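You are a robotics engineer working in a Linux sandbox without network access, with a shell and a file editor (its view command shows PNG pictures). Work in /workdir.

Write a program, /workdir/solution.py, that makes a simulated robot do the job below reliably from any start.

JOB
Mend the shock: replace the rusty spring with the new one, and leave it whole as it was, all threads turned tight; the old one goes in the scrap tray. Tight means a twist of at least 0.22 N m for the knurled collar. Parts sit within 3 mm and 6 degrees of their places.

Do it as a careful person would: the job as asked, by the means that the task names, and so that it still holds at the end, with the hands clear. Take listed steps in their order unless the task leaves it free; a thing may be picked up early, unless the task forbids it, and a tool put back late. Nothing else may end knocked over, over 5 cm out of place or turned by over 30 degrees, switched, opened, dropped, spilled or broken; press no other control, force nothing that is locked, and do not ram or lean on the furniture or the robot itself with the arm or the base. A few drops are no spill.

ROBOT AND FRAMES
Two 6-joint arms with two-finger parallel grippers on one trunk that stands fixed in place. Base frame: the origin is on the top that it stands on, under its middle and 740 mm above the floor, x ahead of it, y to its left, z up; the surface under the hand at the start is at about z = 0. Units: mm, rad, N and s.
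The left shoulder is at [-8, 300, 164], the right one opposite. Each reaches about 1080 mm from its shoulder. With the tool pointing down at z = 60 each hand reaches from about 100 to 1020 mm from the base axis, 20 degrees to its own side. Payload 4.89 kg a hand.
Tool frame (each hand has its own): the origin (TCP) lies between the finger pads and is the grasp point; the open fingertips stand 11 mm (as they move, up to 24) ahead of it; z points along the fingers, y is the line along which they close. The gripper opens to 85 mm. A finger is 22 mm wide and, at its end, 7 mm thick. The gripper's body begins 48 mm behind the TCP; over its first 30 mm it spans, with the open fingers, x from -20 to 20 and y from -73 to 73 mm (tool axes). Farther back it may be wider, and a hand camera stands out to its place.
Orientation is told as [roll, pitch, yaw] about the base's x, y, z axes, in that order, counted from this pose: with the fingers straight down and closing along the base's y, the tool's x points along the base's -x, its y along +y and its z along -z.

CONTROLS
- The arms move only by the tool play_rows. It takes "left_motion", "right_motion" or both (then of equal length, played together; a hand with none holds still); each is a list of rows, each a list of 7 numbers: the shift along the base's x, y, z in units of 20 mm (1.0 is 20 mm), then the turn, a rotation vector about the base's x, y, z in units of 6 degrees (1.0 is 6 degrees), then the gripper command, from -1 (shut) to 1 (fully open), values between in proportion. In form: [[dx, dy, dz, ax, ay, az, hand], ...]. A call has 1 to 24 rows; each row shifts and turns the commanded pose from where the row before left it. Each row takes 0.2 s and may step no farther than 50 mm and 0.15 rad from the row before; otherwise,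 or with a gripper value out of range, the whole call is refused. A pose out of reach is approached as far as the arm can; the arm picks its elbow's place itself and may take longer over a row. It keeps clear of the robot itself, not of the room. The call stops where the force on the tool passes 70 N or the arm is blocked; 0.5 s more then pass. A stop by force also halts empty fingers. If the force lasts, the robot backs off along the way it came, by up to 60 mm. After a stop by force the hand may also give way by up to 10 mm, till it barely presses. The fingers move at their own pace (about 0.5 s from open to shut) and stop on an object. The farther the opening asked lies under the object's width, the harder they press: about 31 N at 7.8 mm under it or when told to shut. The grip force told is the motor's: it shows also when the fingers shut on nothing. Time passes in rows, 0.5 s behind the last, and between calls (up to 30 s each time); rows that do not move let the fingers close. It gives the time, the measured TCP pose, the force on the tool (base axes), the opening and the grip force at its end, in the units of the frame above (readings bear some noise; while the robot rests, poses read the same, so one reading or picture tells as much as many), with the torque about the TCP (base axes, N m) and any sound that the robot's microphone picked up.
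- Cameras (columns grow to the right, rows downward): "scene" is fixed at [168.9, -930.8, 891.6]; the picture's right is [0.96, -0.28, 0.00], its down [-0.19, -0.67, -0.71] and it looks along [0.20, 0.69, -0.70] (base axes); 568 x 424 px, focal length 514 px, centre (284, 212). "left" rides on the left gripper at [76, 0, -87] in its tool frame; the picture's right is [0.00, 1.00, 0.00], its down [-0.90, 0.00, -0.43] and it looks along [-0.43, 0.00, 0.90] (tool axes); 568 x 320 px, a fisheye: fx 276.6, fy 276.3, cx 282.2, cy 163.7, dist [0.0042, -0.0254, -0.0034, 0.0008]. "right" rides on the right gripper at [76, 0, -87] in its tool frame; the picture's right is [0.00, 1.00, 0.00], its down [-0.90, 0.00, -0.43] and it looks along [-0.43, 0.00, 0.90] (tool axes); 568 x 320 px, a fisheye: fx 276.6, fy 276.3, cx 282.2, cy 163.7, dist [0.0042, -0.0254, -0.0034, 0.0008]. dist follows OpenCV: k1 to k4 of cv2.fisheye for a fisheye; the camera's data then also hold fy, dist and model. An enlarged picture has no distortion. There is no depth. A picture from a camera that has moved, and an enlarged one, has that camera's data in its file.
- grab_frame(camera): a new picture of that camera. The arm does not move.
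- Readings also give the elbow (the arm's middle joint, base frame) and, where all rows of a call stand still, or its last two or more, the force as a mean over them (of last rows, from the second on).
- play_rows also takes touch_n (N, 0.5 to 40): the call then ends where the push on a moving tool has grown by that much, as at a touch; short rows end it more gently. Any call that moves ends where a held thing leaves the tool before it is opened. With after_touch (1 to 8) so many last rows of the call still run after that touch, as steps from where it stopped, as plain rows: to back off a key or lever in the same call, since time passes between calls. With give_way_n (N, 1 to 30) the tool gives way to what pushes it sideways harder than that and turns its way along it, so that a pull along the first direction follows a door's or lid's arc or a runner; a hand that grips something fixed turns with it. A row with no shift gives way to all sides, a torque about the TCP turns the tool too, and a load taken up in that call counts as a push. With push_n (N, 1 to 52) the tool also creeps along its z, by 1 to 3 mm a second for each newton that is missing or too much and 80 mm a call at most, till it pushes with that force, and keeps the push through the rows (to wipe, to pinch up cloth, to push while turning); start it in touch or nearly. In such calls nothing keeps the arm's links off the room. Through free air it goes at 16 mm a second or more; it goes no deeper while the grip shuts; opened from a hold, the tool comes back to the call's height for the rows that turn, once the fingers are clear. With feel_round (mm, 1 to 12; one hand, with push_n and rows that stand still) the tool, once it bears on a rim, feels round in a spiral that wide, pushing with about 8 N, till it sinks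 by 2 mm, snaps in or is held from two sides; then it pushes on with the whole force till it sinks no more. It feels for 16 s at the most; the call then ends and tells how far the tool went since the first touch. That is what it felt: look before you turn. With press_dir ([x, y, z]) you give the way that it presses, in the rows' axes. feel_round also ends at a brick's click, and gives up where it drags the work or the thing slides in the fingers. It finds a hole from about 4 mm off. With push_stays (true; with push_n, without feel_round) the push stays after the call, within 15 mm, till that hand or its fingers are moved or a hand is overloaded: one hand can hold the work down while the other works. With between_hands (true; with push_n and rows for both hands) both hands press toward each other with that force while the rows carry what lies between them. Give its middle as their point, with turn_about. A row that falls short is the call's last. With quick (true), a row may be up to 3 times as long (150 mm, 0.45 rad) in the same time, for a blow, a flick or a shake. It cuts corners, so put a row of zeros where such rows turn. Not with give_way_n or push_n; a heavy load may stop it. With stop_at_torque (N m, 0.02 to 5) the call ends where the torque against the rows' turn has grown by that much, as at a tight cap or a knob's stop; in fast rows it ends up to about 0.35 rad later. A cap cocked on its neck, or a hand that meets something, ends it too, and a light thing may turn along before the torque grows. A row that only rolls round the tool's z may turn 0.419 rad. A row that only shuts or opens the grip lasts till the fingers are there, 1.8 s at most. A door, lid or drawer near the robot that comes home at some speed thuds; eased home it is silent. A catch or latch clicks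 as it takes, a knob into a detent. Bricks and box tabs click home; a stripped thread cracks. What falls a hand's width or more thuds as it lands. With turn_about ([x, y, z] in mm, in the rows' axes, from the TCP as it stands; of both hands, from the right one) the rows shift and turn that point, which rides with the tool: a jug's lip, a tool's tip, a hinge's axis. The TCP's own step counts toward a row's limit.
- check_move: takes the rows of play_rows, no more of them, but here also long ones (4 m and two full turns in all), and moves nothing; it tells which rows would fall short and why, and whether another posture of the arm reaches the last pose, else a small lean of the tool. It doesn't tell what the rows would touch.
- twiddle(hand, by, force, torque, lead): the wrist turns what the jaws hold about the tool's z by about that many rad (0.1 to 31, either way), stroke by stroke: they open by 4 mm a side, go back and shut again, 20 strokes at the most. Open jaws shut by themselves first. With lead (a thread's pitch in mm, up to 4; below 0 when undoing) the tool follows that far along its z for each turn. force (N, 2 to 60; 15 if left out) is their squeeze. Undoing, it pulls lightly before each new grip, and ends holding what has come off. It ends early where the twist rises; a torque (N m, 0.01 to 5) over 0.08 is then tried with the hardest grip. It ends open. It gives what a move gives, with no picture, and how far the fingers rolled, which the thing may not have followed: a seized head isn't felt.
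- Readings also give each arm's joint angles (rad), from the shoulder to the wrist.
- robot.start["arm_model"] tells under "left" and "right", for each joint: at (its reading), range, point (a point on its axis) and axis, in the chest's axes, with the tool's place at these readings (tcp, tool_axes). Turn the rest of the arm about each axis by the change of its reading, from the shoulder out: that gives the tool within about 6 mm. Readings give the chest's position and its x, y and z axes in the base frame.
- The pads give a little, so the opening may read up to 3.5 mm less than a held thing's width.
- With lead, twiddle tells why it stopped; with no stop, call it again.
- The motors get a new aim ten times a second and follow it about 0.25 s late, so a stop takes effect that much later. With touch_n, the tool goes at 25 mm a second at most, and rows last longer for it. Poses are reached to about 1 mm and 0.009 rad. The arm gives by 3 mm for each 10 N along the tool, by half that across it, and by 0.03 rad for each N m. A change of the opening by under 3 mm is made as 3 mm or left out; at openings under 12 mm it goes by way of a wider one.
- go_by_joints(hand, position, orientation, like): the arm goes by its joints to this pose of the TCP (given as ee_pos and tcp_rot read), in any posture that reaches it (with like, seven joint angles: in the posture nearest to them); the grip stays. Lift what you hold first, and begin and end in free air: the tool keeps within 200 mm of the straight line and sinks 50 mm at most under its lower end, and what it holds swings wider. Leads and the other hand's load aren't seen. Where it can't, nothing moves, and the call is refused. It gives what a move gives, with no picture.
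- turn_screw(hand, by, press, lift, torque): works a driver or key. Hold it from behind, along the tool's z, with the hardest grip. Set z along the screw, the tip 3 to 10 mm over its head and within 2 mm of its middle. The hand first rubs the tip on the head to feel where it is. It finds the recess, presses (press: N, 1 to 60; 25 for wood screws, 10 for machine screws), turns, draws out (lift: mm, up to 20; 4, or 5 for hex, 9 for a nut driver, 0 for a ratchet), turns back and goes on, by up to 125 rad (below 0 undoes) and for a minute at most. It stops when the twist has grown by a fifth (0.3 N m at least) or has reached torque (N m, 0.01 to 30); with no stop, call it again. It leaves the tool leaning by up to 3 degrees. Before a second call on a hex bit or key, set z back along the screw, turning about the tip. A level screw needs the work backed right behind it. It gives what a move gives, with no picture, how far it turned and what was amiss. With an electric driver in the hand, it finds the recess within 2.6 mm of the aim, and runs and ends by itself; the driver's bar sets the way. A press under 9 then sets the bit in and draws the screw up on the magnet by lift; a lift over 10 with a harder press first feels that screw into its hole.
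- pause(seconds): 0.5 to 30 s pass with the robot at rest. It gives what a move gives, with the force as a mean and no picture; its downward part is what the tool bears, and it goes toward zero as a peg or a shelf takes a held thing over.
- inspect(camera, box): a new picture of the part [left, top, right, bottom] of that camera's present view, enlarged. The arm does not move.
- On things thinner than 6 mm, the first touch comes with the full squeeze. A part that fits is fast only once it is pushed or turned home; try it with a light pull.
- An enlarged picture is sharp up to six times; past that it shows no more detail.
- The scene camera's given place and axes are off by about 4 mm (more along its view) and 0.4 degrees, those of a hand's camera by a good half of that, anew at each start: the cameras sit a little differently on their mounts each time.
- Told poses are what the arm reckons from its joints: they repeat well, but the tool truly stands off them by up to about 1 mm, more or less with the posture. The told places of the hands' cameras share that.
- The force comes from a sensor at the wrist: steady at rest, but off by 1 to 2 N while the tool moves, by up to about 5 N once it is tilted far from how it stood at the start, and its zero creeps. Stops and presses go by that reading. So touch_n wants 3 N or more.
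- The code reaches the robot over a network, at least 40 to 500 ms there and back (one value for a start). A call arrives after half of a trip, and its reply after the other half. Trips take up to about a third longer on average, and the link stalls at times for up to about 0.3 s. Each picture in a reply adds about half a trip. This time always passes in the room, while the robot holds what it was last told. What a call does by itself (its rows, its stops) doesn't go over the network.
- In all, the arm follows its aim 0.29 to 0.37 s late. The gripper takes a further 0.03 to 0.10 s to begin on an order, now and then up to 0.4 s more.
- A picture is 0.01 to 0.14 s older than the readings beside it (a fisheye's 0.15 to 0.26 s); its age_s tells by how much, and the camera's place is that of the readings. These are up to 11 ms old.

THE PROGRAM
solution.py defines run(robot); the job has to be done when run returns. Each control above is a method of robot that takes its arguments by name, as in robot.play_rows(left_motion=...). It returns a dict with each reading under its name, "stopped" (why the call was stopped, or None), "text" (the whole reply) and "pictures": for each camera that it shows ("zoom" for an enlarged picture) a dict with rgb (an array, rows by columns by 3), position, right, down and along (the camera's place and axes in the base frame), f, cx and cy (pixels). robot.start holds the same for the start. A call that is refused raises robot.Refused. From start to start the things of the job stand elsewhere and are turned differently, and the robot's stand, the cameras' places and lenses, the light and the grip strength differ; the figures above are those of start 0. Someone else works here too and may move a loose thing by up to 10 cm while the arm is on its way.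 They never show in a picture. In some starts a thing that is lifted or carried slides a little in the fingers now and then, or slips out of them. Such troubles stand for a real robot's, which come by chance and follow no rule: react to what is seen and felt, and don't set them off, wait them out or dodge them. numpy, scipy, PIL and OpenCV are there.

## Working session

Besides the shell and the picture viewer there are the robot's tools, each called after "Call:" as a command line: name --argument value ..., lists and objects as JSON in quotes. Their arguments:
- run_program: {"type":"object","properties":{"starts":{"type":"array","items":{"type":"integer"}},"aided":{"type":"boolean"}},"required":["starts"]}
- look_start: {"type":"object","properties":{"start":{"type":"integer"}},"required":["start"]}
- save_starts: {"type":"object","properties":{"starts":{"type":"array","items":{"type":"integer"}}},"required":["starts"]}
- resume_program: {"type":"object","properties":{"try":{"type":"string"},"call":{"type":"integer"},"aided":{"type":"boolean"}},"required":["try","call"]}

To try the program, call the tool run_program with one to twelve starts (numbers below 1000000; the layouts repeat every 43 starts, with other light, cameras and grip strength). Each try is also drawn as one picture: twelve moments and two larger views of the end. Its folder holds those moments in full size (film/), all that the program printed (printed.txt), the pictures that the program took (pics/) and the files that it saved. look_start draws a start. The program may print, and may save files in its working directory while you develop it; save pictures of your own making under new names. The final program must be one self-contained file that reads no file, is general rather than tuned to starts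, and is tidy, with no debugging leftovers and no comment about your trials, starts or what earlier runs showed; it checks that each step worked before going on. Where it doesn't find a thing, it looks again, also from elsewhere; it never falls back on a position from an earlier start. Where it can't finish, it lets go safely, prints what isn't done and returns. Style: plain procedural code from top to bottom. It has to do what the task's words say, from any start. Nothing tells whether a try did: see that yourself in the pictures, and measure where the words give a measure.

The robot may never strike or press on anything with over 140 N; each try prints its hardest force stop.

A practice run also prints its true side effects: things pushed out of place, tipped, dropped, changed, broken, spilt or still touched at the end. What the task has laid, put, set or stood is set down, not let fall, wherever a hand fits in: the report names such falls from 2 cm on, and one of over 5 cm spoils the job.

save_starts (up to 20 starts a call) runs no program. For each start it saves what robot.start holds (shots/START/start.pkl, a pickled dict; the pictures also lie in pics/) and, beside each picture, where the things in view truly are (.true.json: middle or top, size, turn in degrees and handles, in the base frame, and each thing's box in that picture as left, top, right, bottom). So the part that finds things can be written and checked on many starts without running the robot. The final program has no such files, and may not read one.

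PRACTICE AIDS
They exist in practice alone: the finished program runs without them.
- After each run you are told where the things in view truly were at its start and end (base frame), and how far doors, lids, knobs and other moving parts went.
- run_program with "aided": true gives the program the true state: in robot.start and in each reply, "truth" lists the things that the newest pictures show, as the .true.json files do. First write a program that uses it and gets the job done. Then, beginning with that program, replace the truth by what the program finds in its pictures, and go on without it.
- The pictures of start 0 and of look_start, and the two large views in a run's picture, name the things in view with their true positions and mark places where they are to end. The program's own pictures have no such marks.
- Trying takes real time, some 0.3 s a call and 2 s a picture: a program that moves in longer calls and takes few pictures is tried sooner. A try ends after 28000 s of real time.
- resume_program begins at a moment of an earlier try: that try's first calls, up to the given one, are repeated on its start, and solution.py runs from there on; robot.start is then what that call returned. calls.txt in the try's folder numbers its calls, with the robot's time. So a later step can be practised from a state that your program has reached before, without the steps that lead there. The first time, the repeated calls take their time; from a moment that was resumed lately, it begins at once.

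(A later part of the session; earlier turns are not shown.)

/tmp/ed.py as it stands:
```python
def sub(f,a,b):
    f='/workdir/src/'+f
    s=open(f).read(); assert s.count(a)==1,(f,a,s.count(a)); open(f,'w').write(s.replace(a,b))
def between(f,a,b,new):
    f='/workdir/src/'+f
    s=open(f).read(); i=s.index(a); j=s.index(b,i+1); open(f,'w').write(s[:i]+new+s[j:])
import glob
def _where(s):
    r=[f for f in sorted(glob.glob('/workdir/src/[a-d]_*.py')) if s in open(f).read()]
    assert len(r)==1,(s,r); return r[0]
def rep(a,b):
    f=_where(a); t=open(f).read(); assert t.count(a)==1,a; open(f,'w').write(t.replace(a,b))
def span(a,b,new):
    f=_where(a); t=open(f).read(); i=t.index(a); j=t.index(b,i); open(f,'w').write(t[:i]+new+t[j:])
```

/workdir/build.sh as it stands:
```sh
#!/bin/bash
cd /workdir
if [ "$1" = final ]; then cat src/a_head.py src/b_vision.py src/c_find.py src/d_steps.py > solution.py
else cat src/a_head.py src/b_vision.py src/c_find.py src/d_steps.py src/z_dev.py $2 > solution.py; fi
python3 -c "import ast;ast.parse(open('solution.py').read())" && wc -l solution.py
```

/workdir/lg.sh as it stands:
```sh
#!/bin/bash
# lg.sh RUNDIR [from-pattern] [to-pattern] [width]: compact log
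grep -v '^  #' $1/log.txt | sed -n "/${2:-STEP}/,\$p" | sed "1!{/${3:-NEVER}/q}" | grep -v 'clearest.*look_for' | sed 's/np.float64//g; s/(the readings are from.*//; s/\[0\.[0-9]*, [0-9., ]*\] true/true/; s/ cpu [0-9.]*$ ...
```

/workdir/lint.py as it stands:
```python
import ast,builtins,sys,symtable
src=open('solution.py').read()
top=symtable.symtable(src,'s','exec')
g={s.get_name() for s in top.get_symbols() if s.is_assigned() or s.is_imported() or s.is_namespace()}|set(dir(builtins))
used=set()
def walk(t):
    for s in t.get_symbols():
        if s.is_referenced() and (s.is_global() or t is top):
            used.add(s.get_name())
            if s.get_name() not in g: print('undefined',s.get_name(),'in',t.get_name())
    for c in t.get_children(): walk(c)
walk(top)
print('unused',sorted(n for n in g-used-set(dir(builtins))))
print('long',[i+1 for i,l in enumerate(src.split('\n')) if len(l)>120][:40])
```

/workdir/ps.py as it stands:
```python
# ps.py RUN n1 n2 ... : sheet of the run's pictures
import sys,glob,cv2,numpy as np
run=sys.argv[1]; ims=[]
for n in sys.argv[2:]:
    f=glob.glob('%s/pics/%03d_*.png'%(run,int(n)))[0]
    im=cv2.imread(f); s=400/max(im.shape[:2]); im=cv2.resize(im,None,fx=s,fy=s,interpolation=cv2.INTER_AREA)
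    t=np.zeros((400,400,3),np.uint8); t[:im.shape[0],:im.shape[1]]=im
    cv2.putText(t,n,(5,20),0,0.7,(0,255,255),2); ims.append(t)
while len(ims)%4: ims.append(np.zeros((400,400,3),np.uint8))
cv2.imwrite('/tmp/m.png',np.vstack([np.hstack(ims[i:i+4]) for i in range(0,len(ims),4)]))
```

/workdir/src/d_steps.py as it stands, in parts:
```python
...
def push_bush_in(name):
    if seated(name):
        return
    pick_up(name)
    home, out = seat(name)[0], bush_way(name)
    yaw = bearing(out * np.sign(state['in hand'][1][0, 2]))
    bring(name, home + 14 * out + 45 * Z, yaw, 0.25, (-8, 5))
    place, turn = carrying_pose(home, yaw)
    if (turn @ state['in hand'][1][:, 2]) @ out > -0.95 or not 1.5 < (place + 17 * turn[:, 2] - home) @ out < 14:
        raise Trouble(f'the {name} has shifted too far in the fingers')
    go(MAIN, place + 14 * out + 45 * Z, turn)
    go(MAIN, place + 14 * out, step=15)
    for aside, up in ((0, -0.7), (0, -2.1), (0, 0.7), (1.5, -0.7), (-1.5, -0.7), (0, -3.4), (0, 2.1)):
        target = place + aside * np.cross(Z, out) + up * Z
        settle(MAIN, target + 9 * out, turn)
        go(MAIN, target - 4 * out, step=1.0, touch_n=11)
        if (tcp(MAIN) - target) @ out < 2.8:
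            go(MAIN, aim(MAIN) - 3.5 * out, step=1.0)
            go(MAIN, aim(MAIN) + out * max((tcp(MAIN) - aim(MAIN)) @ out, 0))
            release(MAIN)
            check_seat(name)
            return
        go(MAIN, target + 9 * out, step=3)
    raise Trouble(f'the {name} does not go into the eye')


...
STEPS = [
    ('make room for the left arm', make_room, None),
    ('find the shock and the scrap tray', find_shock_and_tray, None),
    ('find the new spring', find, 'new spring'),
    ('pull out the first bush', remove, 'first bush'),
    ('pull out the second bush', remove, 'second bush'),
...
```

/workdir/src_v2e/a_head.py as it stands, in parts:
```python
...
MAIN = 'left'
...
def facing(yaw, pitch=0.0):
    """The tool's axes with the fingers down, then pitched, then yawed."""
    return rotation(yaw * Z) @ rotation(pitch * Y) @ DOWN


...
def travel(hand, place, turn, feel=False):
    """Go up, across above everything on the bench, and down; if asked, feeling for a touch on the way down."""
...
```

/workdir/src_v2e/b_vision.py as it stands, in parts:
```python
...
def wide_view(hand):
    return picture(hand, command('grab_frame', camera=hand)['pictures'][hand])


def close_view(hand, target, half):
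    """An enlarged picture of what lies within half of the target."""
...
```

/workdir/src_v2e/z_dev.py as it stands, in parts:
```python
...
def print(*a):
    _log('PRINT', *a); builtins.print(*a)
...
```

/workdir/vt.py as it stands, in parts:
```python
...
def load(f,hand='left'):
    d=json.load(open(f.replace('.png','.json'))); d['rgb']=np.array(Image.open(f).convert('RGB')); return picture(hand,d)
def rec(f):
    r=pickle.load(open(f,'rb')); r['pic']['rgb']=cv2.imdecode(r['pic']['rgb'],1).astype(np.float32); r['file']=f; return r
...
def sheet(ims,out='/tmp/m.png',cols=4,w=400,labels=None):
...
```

```bash
cd /workdir; python3 - <<'E'
exec(open('/tmp/ed.py').read())
rep("((0, -0.7), (0, -2.1), (0, 0.7), (1.5, -0.7), (-1.5, -0.7), (0, -3.4), (0, 2.1))","((0, 0), (0, 1.4), (0, -1.4), (1.5, 0), (-1.5, 0), (0, -2.8), (0, 2.8))")
E
./build.sh final && python3 lint.py; ./build.sh
```

```text
1744 solution.py
unused ['run']
long []
1832 solution.py
```

Call:
run_program --starts '[337,338,339,340,341,342,343,344,345,346,347,348]'

```text
start 337: the program ran to its end; ended at 725 s after 402 calls; force stops 0; side effects: none; picture: runs/055_start337/film.png
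truly, at the start (base frame, mm): new spring middle [291.0, -177.0, 48.0], turned -82.0 degrees; nylon washer middle [350.0, -50.0, 155.0], turned -90.0 degrees; knurled collar middle [350.0, -50.0, 166.0], turned -90.0 degrees; eye bush middle [350.0, -39.0, 195.0], turned 90.0 degrees; eye bush middle [350.0, -61.0, 195.0], turned 90.0 degrees; rusty spring middle [350.0, -50.0, 104.0], turned -90.0 degrees; shock scrap top [430.0, 230.0, 4.0], turned -90.0 degrees; leaflet middle [604.0, -231.0, 133.0], turned -70.0 degrees; scrap tray middle [430.0, 230.0, 18.0], turned -90.0 degrees
truly, at the end (base frame, mm): new spring middle [350.0, -50.0, 104.0], turned -91.0 degrees; nylon washer middle [350.0, -50.0, 155.0], turned -90.0 degrees; knurled collar middle [350.0, -50.0, 166.0], turned -151.0 degrees; eye bush middle [350.0, -39.0, 195.0], turned 180.0 degrees; eye bush middle [350.0, -61.0, 195.0], turned 180.0 degrees; rusty spring middle [428.0, 228.0, 52.0], turned -105.0 degrees; shock scrap top [430.0, 230.0, 4.0], turned -90.0 degrees
The shock is mended and the rusty spring is in the scrap tray.

start 338: the program ran to its end; ended at 701 s after 384 calls; force stops 0; side effects: none; picture: runs/055_start338/film.png
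truly, at the start (base frame, mm): new spring middle [368.0, -14.0, 48.0], turned 25.0 degrees; nylon washer middle [350.0, -150.0, 155.0], turned -90.0 degrees; knurled collar middle [350.0, -150.0, 166.0], turned -90.0 degrees; eye bush middle [350.0, -139.0, 195.0], turned 90.0 degrees; eye bush middle [350.0, -161.0, 195.0], turned 90.0 degrees; rusty spring middle [350.0, -150.0, 104.0], turned -90.0 degrees; shock scrap top [430.0, 130.0, 4.0], turned -90.0 degrees; leaflet middle [628.0, -400.0, 133.0], turned -74.0 degrees; scrap tray middle [430.0, 130.0, 18.0], turned -90.0 degrees
truly, at the end (base frame, mm): new spring middle [350.0, -149.0, 104.0], turned -91.0 degrees; nylon washer middle [350.0, -150.0, 155.0], turned -90.0 degrees; knurled collar middle [350.0, -150.0, 166.0], turned 176.0 degrees; eye bush middle [350.0, -139.0, 195.0], turned 180.0 degrees; eye bush middle [350.0, -161.0, 195.0], turned 180.0 degrees; rusty spring middle [432.0, 130.0, 52.0], turned -105.0 degrees; shock scrap top [430.0, 130.0, 4.0], turned -90.0 degrees
The shock is mended and the rusty spring is in the scrap tray.

start 339: the program ran to its end; ended at 662 s after 370 calls; force stops 0; side effects: none; picture: runs/055_start339/film.png
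truly, at the start (base frame, mm): new spring middle [333.0, -161.0, 48.0], turned -52.0 degrees; nylon washer middle [350.0, -50.0, 155.0], turned -90.0 degrees; knurled collar middle [350.0, -50.0, 166.0], turned -90.0 degrees; eye bush middle [350.0, -39.0, 195.0], turned 90.0 degrees; eye bush middle [350.0, -61.0, 195.0], turned 90.0 degrees; rusty spring middle [350.0, -50.0, 104.0], turned -90.0 degrees; shock scrap top [430.0, 230.0, 4.0], turned -90.0 degrees; scrap tray middle [430.0, 230.0, 18.0], turned -90.0 degrees
truly, at the end (base frame, mm): new spring middle [349.0, -50.0, 104.0], turned -91.0 degrees; nylon washer middle [350.0, -50.0, 155.0], turned -89.0 degrees; knurled collar middle [350.0, -50.0, 166.0], turned -176.0 degrees; eye bush middle [350.0, -39.0, 195.0], turned 180.0 degrees; eye bush middle [350.0, -61.0, 195.0], turned 180.0 degrees; rusty spring middle [431.0, 231.0, 52.0], turned -105.0 degrees; shock scrap top [430.0, 230.0, 4.0], turned -90.0 degrees
The shock is mended and the rusty spring is in the scrap tray.

start 340: the program ran to its end; ended at 1052 s after 587 calls; force stops 0; side effects: none; picture: runs/055_start340/film.png
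truly, at the start (base frame, mm): new spring middle [237.0, -274.0, 48.0], turned 170.0 degrees; nylon washer middle [250.0, 50.0, 155.0], turned -90.0 degrees; knurled collar middle [250.0, 50.0, 166.0], turned -90.0 degrees; eye bush middle [250.0, 61.0, 195.0], turned 90.0 degrees; eye bush middle [250.0, 39.0, 195.0], turned 90.0 degrees; rusty spring middle [250.0, 50.0, 104.0], turned -90.0 degrees; shock scrap top [330.0, 330.0, 4.0], turned -90.0 degrees; leaflet middle [486.0, -224.0, 133.0], turned -110.0 degrees; scrap tray middle [330.0, 330.0, 18.0], turned -90.0 degrees
truly, at the end (base frame, mm): new spring middle [250.0, 50.0, 104.0], turned 96.0 degrees; nylon washer middle [250.0, 51.0, 155.0], turned -60.0 degrees; knurled collar middle [250.0, 50.0, 166.0], turned -164.0 degrees; eye bush middle [250.0, 61.0, 195.0], turned 0.0 degrees; eye bush middle [250.0, 39.0, 195.0], turned 180.0 degrees; rusty spring middle [331.0, 330.0, 52.0], turned -74.0 degrees; shock scrap top [330.0, 330.0, 4.0], turned -90.0 degrees; scrap tray middle [330.0, 330.0, 18.0], turned -90.0 degrees
Trying to pull out the first bush: the first bush slipped out of the fingers.
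Trying to fit the new spring: the new spring slipped out of the fingers.
Trying to fit the new spring: the new spring slipped out of the fingers.
Trying to fit the washer: the fingers missed the washer.
The shock is mended and the rusty spring is in the scrap tray.

start 341: the program ran to its end; ended at 803 s after 388 calls; force stops 0; side effects: none; picture: runs/055_start341/film.png
truly, at the start (base frame, mm): new spring middle [400.0, -91.0, 48.0], turned 140.0 degrees; nylon washer middle [350.0, 50.0, 155.0], turned -90.0 degrees; knurled collar middle [350.0, 50.0, 166.0], turned -90.0 degrees; eye bush middle [350.0, 61.0, 195.0], turned 90.0 degrees; eye bush middle [350.0, 39.0, 195.0], turned 90.0 degrees; rusty spring middle [350.0, 50.0, 104.0], turned -90.0 degrees; shock scrap top [430.0, 330.0, 4.0], turned -90.0 degrees; leaflet middle [648.0, -227.0, 133.0], turned -72.0 degrees; scrap tray middle [430.0, 330.0, 18.0], turned -90.0 degrees
truly, at the end (base frame, mm): new spring middle [350.0, 50.0, 104.0], turned -89.0 degrees; nylon washer middle [350.0, 50.0, 155.0], turned -90.0 degrees; knurled collar middle [350.0, 50.0, 166.0], turned -155.0 degrees; eye bush middle [350.0, 61.0, 195.0], turned 180.0 degrees; eye bush middle [350.0, 39.0, 195.0], turned 180.0 degrees; rusty spring middle [430.0, 331.0, 52.0], turned -90.0 degrees; shock scrap top [430.0, 330.0, 4.0], turned -90.0 degrees
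Trying to put the rusty spring in the scrap tray: the rusty spring slipped out of the fingers.
The shock is mended and the rusty spring is in the scrap tray.

start 342: the program ran to its end; ended at 1212 s after 632 calls; force stops 0; side effects: none; picture: runs/055_start342/film.png
truly, at the start (base frame, mm): new spring middle [253.0, -186.0, 48.0], turned 156.0 degrees; nylon washer middle [350.0, -50.0, 155.0], turned -90.0 degrees; knurled collar middle [350.0, -50.0, 166.0], turned -90.0 degrees; eye bush middle [350.0, -39.0, 195.0], turned 90.0 degrees; eye bush middle [350.0, -61.0, 195.0], turned 90.0 degrees; rusty spring middle [350.0, -50.0, 104.0], turned -90.0 degrees; shock scrap top [430.0, 230.0, 4.0], turned -90.0 degrees; scrap tray middle [430.0, 230.0, 18.0], turned -90.0 degrees; leaflet middle [648.0, -195.0, 133.0], turned -74.0 degrees
truly, at the end (base frame, mm): new spring middle [350.0, -51.0, 104.0], turned -90.0 degrees; nylon washer middle [350.0, -50.0, 155.0], turned -89.0 degrees; knurled collar middle [350.0, -50.0, 166.0], turned -175.0 degrees; eye bush middle [350.0, -39.0, 195.0], turned 0.0 degrees; eye bush middle [350.0, -61.0, 195.0], turned 180.0 degrees; rusty spring middle [435.0, 228.0, 52.0], turned -111.0 degrees; shock scrap top [430.0, 230.0, 4.0], turned -90.0 degrees
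Trying to fit the new spring: the new spring slipped out of the fingers.
Trying to fit the new spring: the new spring slipped out of the fingers.
Trying to fit the new spring: the new spring slipped out of the fingers.
Trying to fit the new spring: the new spring slipped out of the fingers.
The shock is mended and the rusty spring is in the scrap tray.

start 343: the program ran to its end; ended at 622 s after 380 calls; force stops 0; side effects: none; picture: runs/055_start343/film.png
truly, at the start (base frame, mm): new spring middle [312.0, 135.0, 48.0], turned -107.0 degrees; nylon washer middle [350.0, 50.0, 155.0], turned -90.0 degrees; knurled collar middle [350.0, 50.0, 166.0], turned -90.0 degrees; eye bush middle [350.0, 61.0, 195.0], turned 90.0 degrees; eye bush middle [350.0, 39.0, 195.0], turned 90.0 degrees; rusty spring middle [350.0, 50.0, 104.0], turned -90.0 degrees; shock scrap top [430.0, 330.0, 4.0], turned -90.0 degrees
truly, at the end (base frame, mm): new spring middle [350.0, 50.0, 104.0], turned -90.0 degrees; nylon washer middle [350.0, 50.0, 155.0], turned -89.0 degrees; knurled collar middle [350.0, 50.0, 166.0], turned -170.0 degrees; eye bush middle [350.0, 61.0, 195.0], turned 0.0 degrees; eye bush middle [350.0, 39.0, 195.0], turned 180.0 degrees; rusty spring middle [428.0, 332.0, 52.0], turned -90.0 degrees; shock scrap top [430.0, 330.0, 4.0], turned -90.0 degrees
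The shock is mended and the rusty spring is in the scrap tray.

start 344: the program ran to its end; ended at 657 s after 406 calls; force stops 0; side effects: none; picture: runs/055_start344/film.png
truly, at the start (base frame, mm): new spring middle [249.0, -208.0, 48.0], turned 82.0 degrees; nylon washer middle [350.0, -150.0, 155.0], turned -90.0 degrees; knurled collar middle [350.0, -150.0, 166.0], turned -90.0 degrees; eye bush middle [350.0, -139.0, 195.0], turned 90.0 degrees; eye bush middle [350.0, -161.0, 195.0], turned 90.0 degrees; rusty spring middle [350.0, -150.0, 104.0], turned -90.0 degrees; shock scrap top [430.0, 130.0, 4.0], turned -90.0 degrees; scrap tray middle [430.0, 130.0, 18.0], turned -90.0 degrees
truly, at the end (base frame, mm): new spring middle [350.0, -149.0, 104.0], turned -89.0 degrees; nylon washer middle [350.0, -150.0, 155.0], turned -90.0 degrees; knurled collar middle [350.0, -150.0, 166.0], turned -180.0 degrees; eye bush middle [350.0, -139.0, 195.0], turned 179.0 degrees; eye bush middle [350.0, -161.0, 195.0], turned 180.0 degrees; rusty spring middle [430.0, 130.0, 52.0], turned -105.0 degrees; shock scrap top [430.0, 130.0, 4.0], turned -90.0 degrees
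Trying to fit the new spring: the fingers missed the new spring.
The shock is mended and the rusty spring is in the scrap tray.

start 345: the program ran to its end; ended at 626 s after 372 calls; force stops 0; side effects: none; picture: runs/055_start345/film.png
truly, at the start (base frame, mm): new spring middle [270.0, -98.0, 48.0], turned 18.0 degrees; nylon washer middle [350.0, -150.0, 155.0], turned -90.0 degrees; knurled collar middle [350.0, -150.0, 166.0], turned -90.0 degrees; eye bush middle [350.0, -139.0, 195.0], turned 90.0 degrees; eye bush middle [350.0, -161.0, 195.0], turned 90.0 degrees; rusty spring middle [350.0, -150.0, 104.0], turned -90.0 degrees; shock scrap top [430.0, 130.0, 4.0], turned -90.0 degrees; scrap tray middle [430.0, 130.0, 18.0], turned -90.0 degrees; leaflet middle [698.0, -362.0, 133.0], turned -85.0 degrees
truly, at the end (base frame, mm): new spring middle [349.0, -150.0, 104.0], turned -90.0 degrees; nylon washer middle [350.0, -149.0, 155.0], turned -83.0 degrees; knurled collar middle [350.0, -150.0, 166.0], turned -161.0 degrees; eye bush middle [350.0, -139.0, 195.0], turned 180.0 degrees; eye bush middle [350.0, -161.0, 195.0], turned 0.0 degrees; rusty spring middle [431.0, 131.0, 52.0], turned -105.0 degrees; shock scrap top [430.0, 130.0, 4.0], turned -90.0 degrees
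The shock is mended and the rusty spring is in the scrap tray.

start 346: the program ran to its end; ended at 753 s after 460 calls; force stops 0; side effects: none; picture: runs/055_start346/film.png
truly, at the start (base frame, mm): new spring middle [371.0, -132.0, 48.0], turned 127.0 degrees; nylon washer middle [350.0, 50.0, 155.0], turned -90.0 degrees; knurled collar middle [350.0, 50.0, 166.0], turned -90.0 degrees; eye bush middle [350.0, 61.0, 195.0], turned 90.0 degrees; eye bush middle [350.0, 39.0, 195.0], turned 90.0 degrees; rusty spring middle [350.0, 50.0, 104.0], turned -90.0 degrees; shock scrap top [430.0, 330.0, 4.0], turned -90.0 degrees; scrap tray middle [430.0, 330.0, 18.0], turned -90.0 degrees
truly, at the end (base frame, mm): new spring middle [350.0, 50.0, 104.0], turned 92.0 degrees; nylon washer middle [350.0, 50.0, 155.0], turned -101.0 degrees; knurled collar middle [350.0, 50.0, 166.0], turned -108.0 degrees; eye bush middle [350.0, 61.0, 195.0], turned 180.0 degrees; eye bush middle [350.0, 39.0, 195.0], turned 0.0 degrees; rusty spring middle [431.0, 329.0, 52.0], turned -90.0 degrees; shock scrap top [430.0, 330.0, 4.0], turned -90.0 degrees
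Trying to fit the new spring: the new spring slipped out of the fingers.
Trying to screw the collar tight: the collar slipped out of the fingers.
The shock is mended and the rusty spring is in the scrap tray.

start 347: the program ran to its end; ended at 677 s after 378 calls; force stops 0; side effects: none; picture: runs/055_start347/film.png
truly, at the start (base frame, mm): new spring middle [266.0, -205.0, 48.0], turned -119.0 degrees; nylon washer middle [250.0, -50.0, 155.0], turned -90.0 degrees; knurled collar middle [250.0, -50.0, 166.0], turned -90.0 degrees; eye bush middle [250.0, -39.0, 195.0], turned 90.0 degrees; eye bush middle [250.0, -61.0, 195.0], turned 90.0 degrees; rusty spring middle [250.0, -50.0, 104.0], turned -90.0 degrees; shock scrap top [330.0, 230.0, 4.0], turned -90.0 degrees; leaflet middle [643.0, -266.0, 133.0], turned -79.0 degrees
truly, at the end (base frame, mm): new spring middle [249.0, -50.0, 104.0], turned -91.0 degrees; nylon washer middle [250.0, -50.0, 155.0], turned -90.0 degrees; knurled collar middle [250.0, -50.0, 166.0], turned -177.0 degrees; eye bush middle [250.0, -39.0, 195.0], turned 0.0 degrees; eye bush middle [250.0, -61.0, 195.0], turned 0.0 degrees; rusty spring middle [329.0, 231.0, 52.0], turned -105.0 degrees; shock scrap top [330.0, 230.0, 4.0], turned -90.0 degrees; scrap tray middle [330.0, 230.0, 18.0], turned -90.0 degrees
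The shock is mended and the rusty spring is in the scrap tray.

start 348: the program ran to its end; ended at 634 s after 372 calls; force stops 0; side effects: none; picture: runs/055_start348/film.png
truly, at the start (base frame, mm): new spring middle [305.0, -290.0, 48.0], turned 93.0 degrees; nylon washer middle [350.0, -50.0, 155.0], turned -90.0 degrees; knurled collar middle [350.0, -50.0, 166.0], turned -90.0 degrees; eye bush middle [350.0, -39.0, 195.0], turned 90.0 degrees; eye bush middle [350.0, -61.0, 195.0], turned 90.0 degrees; rusty spring middle [350.0, -50.0, 104.0], turned -90.0 degrees; shock scrap top [430.0, 230.0, 4.0], turned -90.0 degrees; leaflet middle [730.0, -262.0, 133.0], turned -74.0 degrees
truly, at the end (base frame, mm): new spring middle [351.0, -50.0, 104.0], turned -91.0 degrees; nylon washer middle [350.0, -50.0, 155.0], turned -91.0 degrees; knurled collar middle [350.0, -50.0, 166.0], turned -157.0 degrees; eye bush middle [350.0, -39.0, 195.0], turned 180.0 degrees; eye bush middle [350.0, -61.0, 195.0], turned 0.0 degrees; rusty spring middle [433.0, 228.0, 52.0], turned -105.0 degrees; shock scrap top [430.0, 230.0, 4.0], turned -90.0 degrees
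The shock is mended and the rusty spring is in the scrap tray.
```

```bash
cd /workdir; ./lg.sh runs/055_start342 'STEP fit the new spring' 'STEP fit the washer' 150 | grep -v "precheck\|colour_guesses"; echo; grep -B3 "PRINT Trying" runs/055_start342/log.txt | cut -c1-200
```

```text
STEP fit the new spring call 172 t 326.1
* fit new spring [252.5,-186.8,48.3] ax [0,0,1] ph -21 0.80 true []
* clearest new spring left [252.5,-186.8,106.3] yaw -59 pitch 0.00 crowd 0 from take_from_bench
PRINT Trying to fit the new spring: the new spring slipped out of the fingers.
* fit new spring [65.8,-127.7,25.2] ax [0.4,-0.916,0.009] ph -155 0.78 true []
* fit new spring [64.9,-126.8,23.6] ax [-0.402,0.915,-0.015] ph 24 0.66 true []
* fit new spring [65.6,-127.6,25.6] ax [-0.398,0.917,-0.005] ph 23 0.88 true []
* fit new spring [66.3,-127.2,25.9] ax [-0.399,0.917,0.002] ph 23 0.90 true []
* clearest new spring left [76.8,-151.3,36.1] yaw -66 pitch 0.55 crowd 0 from take_from_bench
* check_hold new spring inhand [16.9,-0,23.7] ax [0.849,0.001,0.528] ph 63 world [65.8,-127.6,81.2] [0.92] true []
* clearest new spring left [185.1,-121.2,74.3] yaw -75 pitch -1.02 crowd 0 from set_down
* check_hold new spring inhand [17,-0,23.9] ax [0.85,0.001,0.527] ph 63 world [188.5,-131.4,84.3] [0.93] true []
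* clearest new spring left [185.1,-121,74.5] yaw -75 pitch -1.02 crowd 0 from set_down
* fit new spring [188.5,-133.4,48.3] ax [0,0,1] ph -121 0.82 true []
* clearest new spring left [188.5,-133.4,106.3] yaw -30 pitch 0.00 crowd 0 from take_from_bench
PRINT Trying to fit the new spring: the new spring slipped out of the fingers.
* fit new spring [179.6,41.8,25.2] ax [0.04,-0.999,0.003] ph -177 0.75 true []
* fit new spring [179.6,42.4,25.2] ax [-0.039,0.999,-0.006] ph 3 0.91 true []
* fit new spring [179.6,42.5,25.2] ax [-0.039,0.999,-0.006] ph 3 0.87 true []
* clearest new spring left [180.6,16.3,35.5] yaw -87 pitch 0.55 crowd 11 from take_from_bench
* check_hold new spring inhand [17.1,-0,22.1] ax [0.85,-0,0.526] ph 27 world [179.7,41.9,82.4] [0.92] true []
* clearest new spring left [185.5,-122.5,73.7] yaw -75 pitch -1.02 crowd 1 from set_down
* check_hold new spring inhand [16.7,-0,23.2] ax [0.851,-0,0.525] ph 27 world [187.6,-132.1,86] [0.93] true []
* clearest new spring left [185.2,-121.4,73.9] yaw -75 pitch -1.02 crowd 1 from set_down
* fit new spring [187.2,-132.8,48] ax [0,0,1] ph -90 0.84 true []
* clearest new spring left [187.2,-132.8,106] yaw -90 pitch 0.00 crowd 0 from take_from_bench
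PRINT Trying to fit the new spring: the new spring slipped out of the fingers.
* fit new spring [95.2,-224.1,25] ax [0.758,0.652,-0.011] ph 130 0.84 true []
* fit new spring [95,-223.9,25.1] ax [0.758,0.652,-0.011] ph 130 0.90 true []
* clearest new spring left [116.6,-205.3,33.3] yaw 40 pitch 0.80 crowd 0 from take_from_bench
* check_hold new spring inhand [14,0,28.1] ax [-0.696,0.006,-0.718] ph 53 world [94.7,-224.2,81.4] [0.94] true []
* clearest new spring left [185.5,-122.8,77.4] yaw -75 pitch -0.77 crowd 0 from set_down
PRINT Trying to fit the new spring: the new spring slipped out of the fingers.
* fit new spring [252.1,-15.9,25.9] ax [0.93,0.368,0] ph -68 0.80 true []
* fit new spring [252.2,-15.8,25.4] ax [-0.929,-0.37,-0.002] ph 111 0.91 true []
* fit new spring [252.2,-15.8,25.6] ax [0.929,0.37,0.002] ph -68 0.89 true []
* clearest new spring right [225.6,-26.3,33.9] yaw -158 pitch 0.80 crowd 2 from take_from_bench
* check_hold new spring inhand [13.7,-0,28] ax [0.699,0.002,0.716] ph 16 world [253.6,-16,80.1] [0.95] true []
* clearest new spring right [185.5,-122.5,77.1] yaw -75 pitch -0.77 crowd 0 from set_down
* check_hold new spring inhand [16,-0,28.1] ax [0.702,0.002,0.712] ph 16 world [187,-130,83.1] [0.92] true []
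* clearest new spring right [185.8,-124,78.7] yaw -75 pitch -0.78 crowd 0 from set_down
* fit new spring [187.8,-133.3,48.3] ax [0,0,1] ph -90 0.81 true []
* clearest new spring left [187.8,-133.3,106.3] yaw 0 pitch 0.00 crowd 0 from take_from_bench
* check_hold new spring inhand [-0.7,0,57.1] ax [0.003,0.005,-1] ph -90 world [348.7,-51,263.4] [0.89] true []
* look_on_shock new spring [349.4,-50.7,104.3] ax [0,0,1] ph 89 true []
STEP fit the washer call 439 t 842.2

  #186 349.6 l [252.4, -186.3, 163.2] [0.002, -0.004, -1.046] F [0.5, 0.4, -2.8] Tz 0.01 w 47.7 23.5 
  #187 351.4 l [252.6, -186.2, 344.3] [0.002, -0.002, -1.046] F [-0.1, 0.5, -2.4] Tz -0.01 w 47.7 23.4 
  #188 352.8 l [274.8, -155.9, 344.5] [-0.003, -0.005, -0.602] F [0.4, 0.0, 0.4] Tz 0.0 w 0.0 18.0 heard: thud | stopped in row 4 (left hand): the held thing left the tool; the commanded pose is now t
PRINT Trying to fit the new spring: the new spring slipped out of the fingers.
--
  #256 476.2 l [188.8, -133.5, 163.8] [-0.005, 0.005, -0.52] F [0.2, 0.3, -2.0] Tz -0.01 w 48.8 23.6 
  #257 478.1 l [188.9, -133.3, 344.9] [-0.005, 0.005, -0.52] F [-0.4, 0.1, -2.4] Tz 0.02 w 48.8 23.8 
  #258 481.2 l [280.8, -85.6, 344.6] [-0.005, -0.002, -2.016] F [-0.1, -0.1, 0.4] Tz -0.01 w 0.0 20.0 heard: thud, thud | stopped in row 12 (left hand): the held thing left the tool; the commanded pos
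PRINT Trying to fit the new spring: the new spring slipped out of the fingers.
--
  #316 583.1 l [186.8, -133.1, 118.0] [0.0, 0.0, -1.571] F [0.1, 0.5, -2.2] Tz 0.0 w 47.7 23.9 
  #317 584.6 l [186.9, -133.3, 163.5] [0.0, -0.002, -1.571] F [0.3, 0.1, -1.7] Tz 0.0 w 47.7 23.6 
  #318 586.2 l [186.5, -132.8, 315.6] [-0.002, -0.004, -1.571] F [0.2, 0.9, 0.0] Tz 0.0 w 0.0 17.4 heard: thud | stopped in row 5 (left hand): the held thing left the tool; the commanded pose is now t
PRINT Trying to fit the new spring: the new spring slipped out of the fingers.
--
  #351 650.4 l [179.5, -128.1, 345.8] [0.007, -0.655, -1.161] F [0.9, 1.2, -3.1] Tz -0.1 w 47.7 23.7 
  #352 651.8 l [185.4, -121.8, 345.6] [0.002, -0.773, -1.313] F [1.4, 1.1, -3.1] Tz -0.18 w 47.7 23.8 
  #353 654.3 l [185.3, -121.6, 150.0] [0.002, -0.773, -1.313] F [1.3, 1.2, 0.0] Tz -0.12 w 0.0 18.9 heard: thud | stopped in row 9 (left hand): the held thing left the tool; the commanded pose is now 
PRINT Trying to fit the new spring: the new spring slipped out of the fingers.
```

```bash
cd /workdir; ./lg.sh runs/055_start340 'STEP fit the new spring' 'STEP fit the washer' 150 | grep -v "precheck\|colour_guesses"; echo; grep -B2 "PRINT Trying to fit the new" runs/055_start340/log.txt | cut -c1-200; ./lg.sh runs/055_start346 'STEP fit the new spring' 'STEP fit the washer' 150 | grep -v "precheck\|colour_guesses"
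```

```text
STEP fit the new spring call 182 t 328.5
* fit new spring [236.6,-273.3,48.1] ax [0,0,1] ph -5 0.89 true []
* clearest new spring left [236.6,-273.3,106.1] yaw -59 pitch 0.00 crowd 0 from take_from_bench
PRINT Trying to fit the new spring: the new spring slipped out of the fingers.
* look_for_perched new spring None [] true []
* look_on_shock new spring None true []
* fit new spring [336.7,-187.2,25.2] ax [0.353,0.935,-0.005] ph 158 0.85 true []
* fit new spring [336.6,-187.1,25.2] ax [-0.355,-0.935,0.006] ph -22 0.88 true []
* clearest new spring left [323.7,-187,60.6] yaw -13 pitch -0.33 crowd 11 from take_from_bench
* check_hold new spring inhand [0.5,5.2,41.2] ax [0.137,-0.991,0.002] ph 8 world [336.4,-186.5,81] [0.86] true []
* clearest new spring left [195.7,-95,65.6] yaw -59 pitch 0.00 crowd 0 from set_down
* check_hold new spring inhand [0.7,5,41.6] ax [0.137,-0.991,0.004] ph 10 world [199.3,-92.2,62.4] [0.86] true []
* clearest new spring left [196,-95.1,66] yaw -59 pitch 0.00 crowd 0 from set_down
* fit new spring [201.3,-96.7,25.3] ax [0.924,0.382,0.001] ph -67 0.90 true []
* clearest new spring left [173.2,-108.3,31.3] yaw -157 pitch 1.05 crowd 36 from take_from_bench
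* check_hold new spring inhand [8.5,-0,31.6] ax [0.498,-0.001,0.867] ph 13 world [201.7,-97.8,80.2] [0.97] true []
* clearest new spring left [195.8,-84.8,79.1] yaw -59 pitch -0.52 crowd 0 from set_down
* check_hold new spring inhand [9.9,0,31.1] ax [0.499,-0.001,0.867] ph 13 world [200,-91.1,85.5] [0.95] true []
* clearest new spring left [196.6,-86,79.4] yaw -59 pitch -0.52 crowd 0 from set_down
* fit new spring [202.1,-92.9,47.7] ax [0,0,1] ph -75 0.89 true []
* clearest new spring left [202.1,-92.9,105.7] yaw -75 pitch 0.00 crowd 0 from take_from_bench
PRINT Trying to fit the new spring: the new spring slipped out of the fingers.
* fit new spring [194.7,-96.7,48] ax [0,0,1] ph -73 0.78 true []
* fit new spring [194.4,-96.5,47.6] ax [0,0,1] ph -75 0.87 true []
* clearest new spring left [194.4,-96.5,105.6] yaw 15 pitch 0.00 crowd 0 from take_from_bench
* check_hold new spring inhand [-0.4,-0,56.9] ax [-0.006,0.002,-1] ph -90 world [248.6,51.5,264.1] [0.92] true []
* look_on_shock new spring [249.2,50.7,105] ax [0,0,1] ph 98 true []
STEP fit the washer call 343 t 612.7

  #197 354.1 l [236.3, -272.8, 344.8] [0.0, 0.0, -1.047] F [1.0, 0.1, -2.4] Tz 0.01 w 48.8 36.1 
  #198 357.3 l [248.4, 36.5, 344.9] [-0.004, -0.002, 0.574] F [1.0, -0.2, 0.2] Tz 0.0 w 0.0 28.8 heard: thud | stopped in row 13 (left hand): the held thing left the tool; the commanded pose is now th
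PRINT Trying to fit the new spring: the new spring slipped out of the fingers.
--
  #297 533.3 l [201.9, -92.8, 117.6] [-0.002, -0.002, -1.309] F [0.9, -0.1, -2.4] Tz -0.01 w 47.6 35.4 
  #298 534.5 l [202.1, -92.8, 162.8] [-0.002, 0.002, -1.309] F [0.5, 0.0, 0.3] Tz -0.01 w 0.4 5.2 stopped in row 3 (left hand): the held thing left the tool; the commanded pose is now the measured one
PRINT Trying to fit the new spring: the new spring slipped out of the fingers.
STEP fit the new spring call 159 t 267.9
* fit new spring [371.1,-131.4,47.7] ax [0,0,1] ph -51 0.85 true []
* clearest new spring left [371.1,-131.4,105.7] yaw -45 pitch 0.00 crowd 0 from take_from_bench
PRINT Trying to fit the new spring: the new spring slipped out of the fingers.
* fit new spring [220.4,-202.6,24.7] ax [0.167,-0.986,0.003] ph -170 0.90 true []
* fit new spring [220.1,-203.1,25.2] ax [0.167,-0.986,0.003] ph -170 0.95 true []
* fit new spring [220.3,-202.8,25.4] ax [-0.167,0.986,-0.003] ph 9 0.94 true []
* clearest new spring left [215.5,-174.5,33.7] yaw -260 pitch 0.80 crowd 0 from take_from_bench
* check_hold new spring inhand [14.3,-0,27.5] ax [-0.699,-0.002,-0.715] ph -96 world [220.2,-203.1,81] [0.94] true []
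* clearest new spring left [283.5,-80.2,77.1] yaw -59 pitch -0.77 crowd 0 from set_down
* check_hold new spring inhand [15.5,0,27.8] ax [-0.696,-0.002,-0.718] ph -96 world [286.2,-88.5,84.1] [0.95] true []
* clearest new spring left [283.9,-80.9,78.3] yaw -59 pitch -0.77 crowd 0 from set_down
* fit new spring [288,-89.5,48.3] ax [0,0,1] ph -140 0.87 true []
* clearest new spring left [288,-89.5,106.3] yaw -45 pitch 0.00 crowd 0 from take_from_bench
* check_hold new spring inhand [0.8,-0,58.8] ax [-0.009,-0.003,-1] ph -83 world [350.7,50.5,263.5] [0.92] true []
* look_on_shock new spring [349.3,50.9,104.8] ax [0,0,1] ph 91 true []
STEP fit the washer call 253 t 418.4
```

```bash
cd /workdir; ls pics | head -20; ls runs | head -8; ls runs/001*/pics runs/002*/pics 2>/dev/null | head -60; python3 - <<'E'
import json,glob
f=sorted(glob.glob('/workdir/shots/3/**/*.true.json',recursive=True))
print(f[:3]); print(json.dumps(json.load(open(f[-1])))[:1500])
E
```

```text
a.png
b.png
sheet0.png
sheet12.png
sheet24.png
sheet36.png
002_start1
004_start2
005_start2
006_start2
007_start2
008_start2
009_start2
010_start2
runs/002_start1/pics:
000_left.json
000_left.png
000_right.json
000_right.png
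000_scene.json
000_scene.png
['/workdir/shots/3/pics/000_left.true.json', '/workdir/shots/3/pics/000_right.true.json', '/workdir/shots/3/pics/000_scene.true.json']
{"time_s": 0.0, "things": [{"name": "new spring", "centre": [266.0, -205.0, 48.0], "size": [52.0, 52.0, 97.0], "yaw": -119.0, "tilt": 0, "foot_top_z": [-1.0, 96.0], "box": [187, 269, 222, 328]}, {"name": "nylon washer", "centre": [250.0, -50.0, 155.0], "size": [50.0, 48.0, 9.0], "yaw": -90.0, "tilt": 0, "foot_top_z": [151.0, 160.0], "box": [137, 198, 167, 211]}, {"name": "knurled collar", "centre": [250.0, -50.0, 166.0], "size": [51.0, 48.0, 12.0], "yaw": -90.0, "tilt": 0, "foot_top_z": [160.0, 172.0], "box": [134, 182, 166, 207]}, {"name": "eye bush", "centre": [250.0, -39.0, 195.0], "size": [19.0, 19.0, 21.0], "yaw": 90.0, "tilt": 90, "foot_top_z": [186.0, 205.0], "box": [137, 169, 149, 180]}, {"name": "eye bush", "centre": [250.0, -61.0, 195.0], "size": [19.0, 19.0, 21.0], "yaw": 90.0, "tilt": 90, "foot_top_z": [186.0, 205.0], "box": [143, 179, 158, 193]}, {"name": "rusty spring", "centre": [250.0, -50.0, 104.0], "size": [52.0, 52.0, 97.0], "yaw": -90.0, "tilt": 0, "foot_top_z": [55.0, 152.0], "box": [138, 201, 174, 249]}, {"name": "shock scrap", "top": [330.0, 230.0, 4.0], "size": [154.0, 124.0], "yaw": -90.0}, {"name": "leaflet", "centre": [643.0, -266.0, 133.0], "size": [420.0, 193.0, 265.0], "yaw": -79.0, "tilt": 0, "foot_top_z": [0.0, 265.0], "box": [292, 79, 568, 359]}, {"name": "scrap tray", "centre": [330.0, 230.0, 18.0], "size": [160.0, 130.0, 35.0], "yaw": -90.0, "tilt": 0, "foot_top_z": [0.0, 35.0], "box": [111, 129, 192, 192]}]}
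```

```bash
cd /workdir; cat > src/x_leaf.py <<'E'

def _leaf(_):
    travel(MAIN, np.array([300.0, -103, 330]), facing(0, -0.35))
    wide_view(MAIN)
    for z, x in ((200, 500), (110, 455)):
        for y in (-10, -103, -200):
            close_view(MAIN, np.array([x, y, z], float), 70)
    travel(MAIN, np.array([150.0, -89, 200]), facing(0, -0.35))
    close_view(MAIN, np.array([224.0, -89, 48]), 62)
STEPS[1:] = [('leaf', _leaf, None)]
E
./build.sh dev src/x_leaf.py
```

```text
1842 solution.py
```

Call:
run_program --starts '[336]' --aided true

```text
start 336: the program ran to its end; ended at 22 s after 18 calls; force stops 0; side effects: none; picture: runs/056_start336/film.png
truly, at the start (base frame, mm): new spring middle [224.0, -89.0, 48.0], turned -130.0 degrees; nylon washer middle [250.0, 50.0, 155.0], turned -90.0 degrees; knurled collar middle [250.0, 50.0, 166.0], turned -90.0 degrees; eye bush middle [250.0, 61.0, 195.0], turned 90.0 degrees; eye bush middle [250.0, 39.0, 195.0], turned 90.0 degrees; rusty spring middle [250.0, 50.0, 104.0], turned -90.0 degrees; shock scrap top [330.0, 330.0, 4.0], turned -90.0 degrees; leaflet middle [471.0, -103.0, 133.0], turned -91.0 degrees; scrap tray middle [330.0, 330.0, 18.0], turned -90.0 degrees; wooden mallet middle [690.0, 550.0, 30.0], turned -82.0 degrees
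truly, at the end (base frame, mm): new spring middle [224.0, -89.0, 48.0], turned -130.0 degrees; nylon washer middle [250.0, 50.0, 155.0], turned -90.0 degrees; knurled collar middle [250.0, 50.0, 166.0], turned -90.0 degrees; eye bush middle [250.0, 61.0, 195.0], turned 90.0 degrees; eye bush middle [250.0, 39.0, 195.0], turned 90.0 degrees; rusty spring middle [250.0, 50.0, 104.0], turned -90.0 degrees; shock scrap top [330.0, 330.0, 4.0], turned -90.0 degrees; scrap tray middle [330.0, 330.0, 18.0], turned -90.0 degrees
The shock is mended and the rusty spring is in the scrap tray.
```

```bash
cd /workdir; ./build.sh final; ls runs/056_start336/pics/*.png; python3 ps.py runs/056_start336 $(ls runs/056_start336/pics/*.png | sed 's/.*\///; s/_.*//' | sort -u | tail -8)
```

```text
1744 solution.py
runs/056_start336/pics/000_left.png
runs/056_start336/pics/000_right.png
runs/056_start336/pics/000_scene.png
runs/056_start336/pics/007_left.png
runs/056_start336/pics/008_zoom.png
runs/056_start336/pics/009_zoom.png
runs/056_start336/pics/010_zoom.png
runs/056_start336/pics/011_zoom.png
runs/056_start336/pics/012_zoom.png
runs/056_start336/pics/013_zoom.png
runs/056_start336/pics/018_zoom.png
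```

View /tmp/m.png

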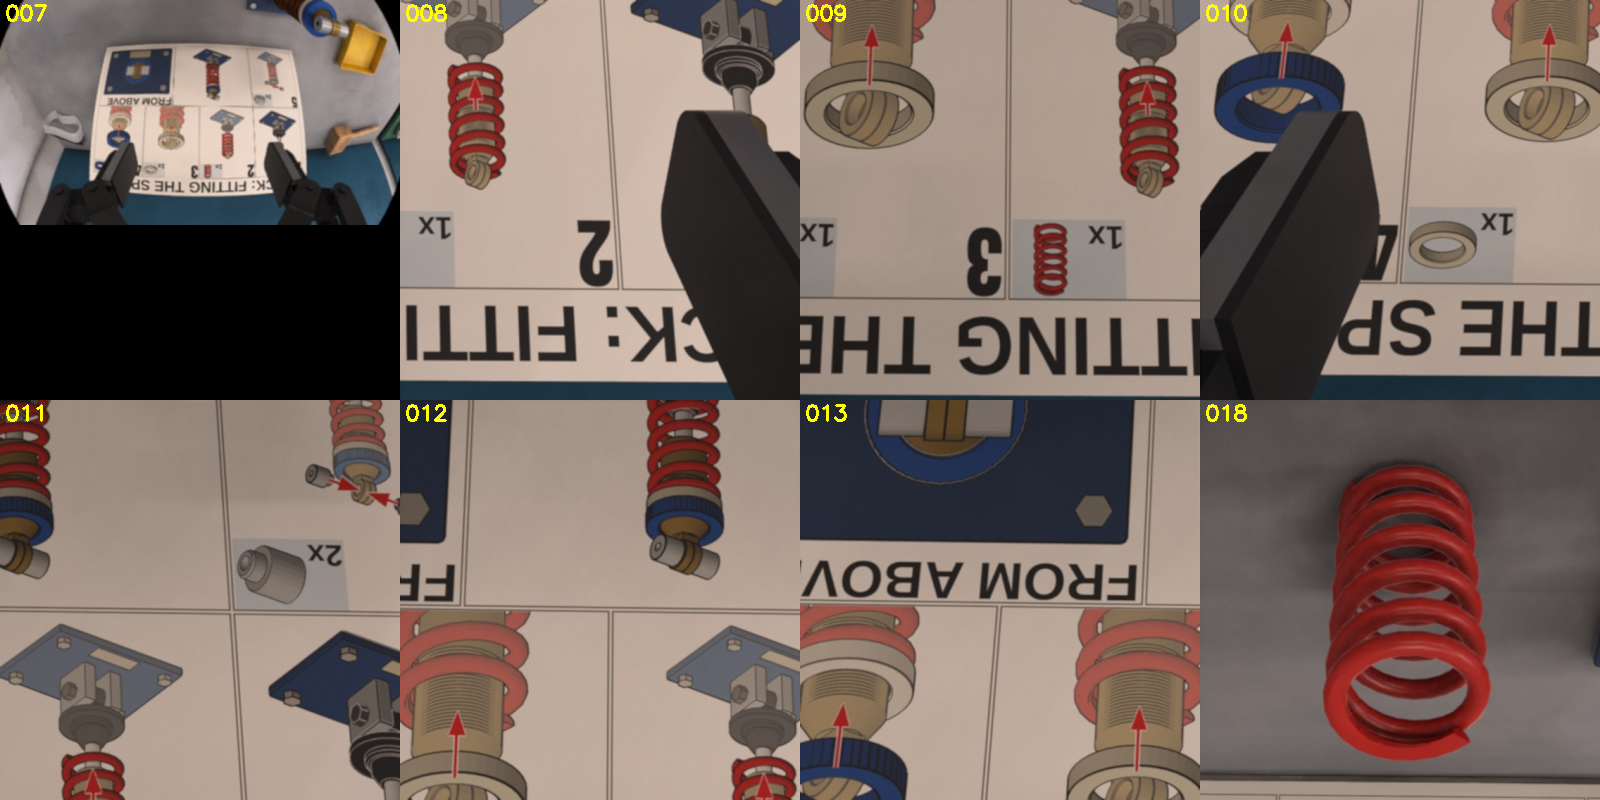

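```bash
cd /workdir; cat > /tmp/t.py <<'E'
import os; os.chdir('/workdir'); exec(open('vt.py').read())
ims=[];lab=[]
for d in ('runs/055_start346',):
    for f in sorted(glob.glob(d+'/view_*.pkl')):
        r=pickle.load(open(f,'rb'))
        if r['locals'].get('name')=='new spring' and r['caller'] in ('take_from_bench','look_on_shock','check_hold'):
            r=rec(f); ims.append(r['pic']['rgb']); lab.append(f[-8:-4]+' '+r['caller'])
sheet(ims[:8],labels=lab,w=420)
E
python3 /tmp/t.py
```

```text
(no output)
```

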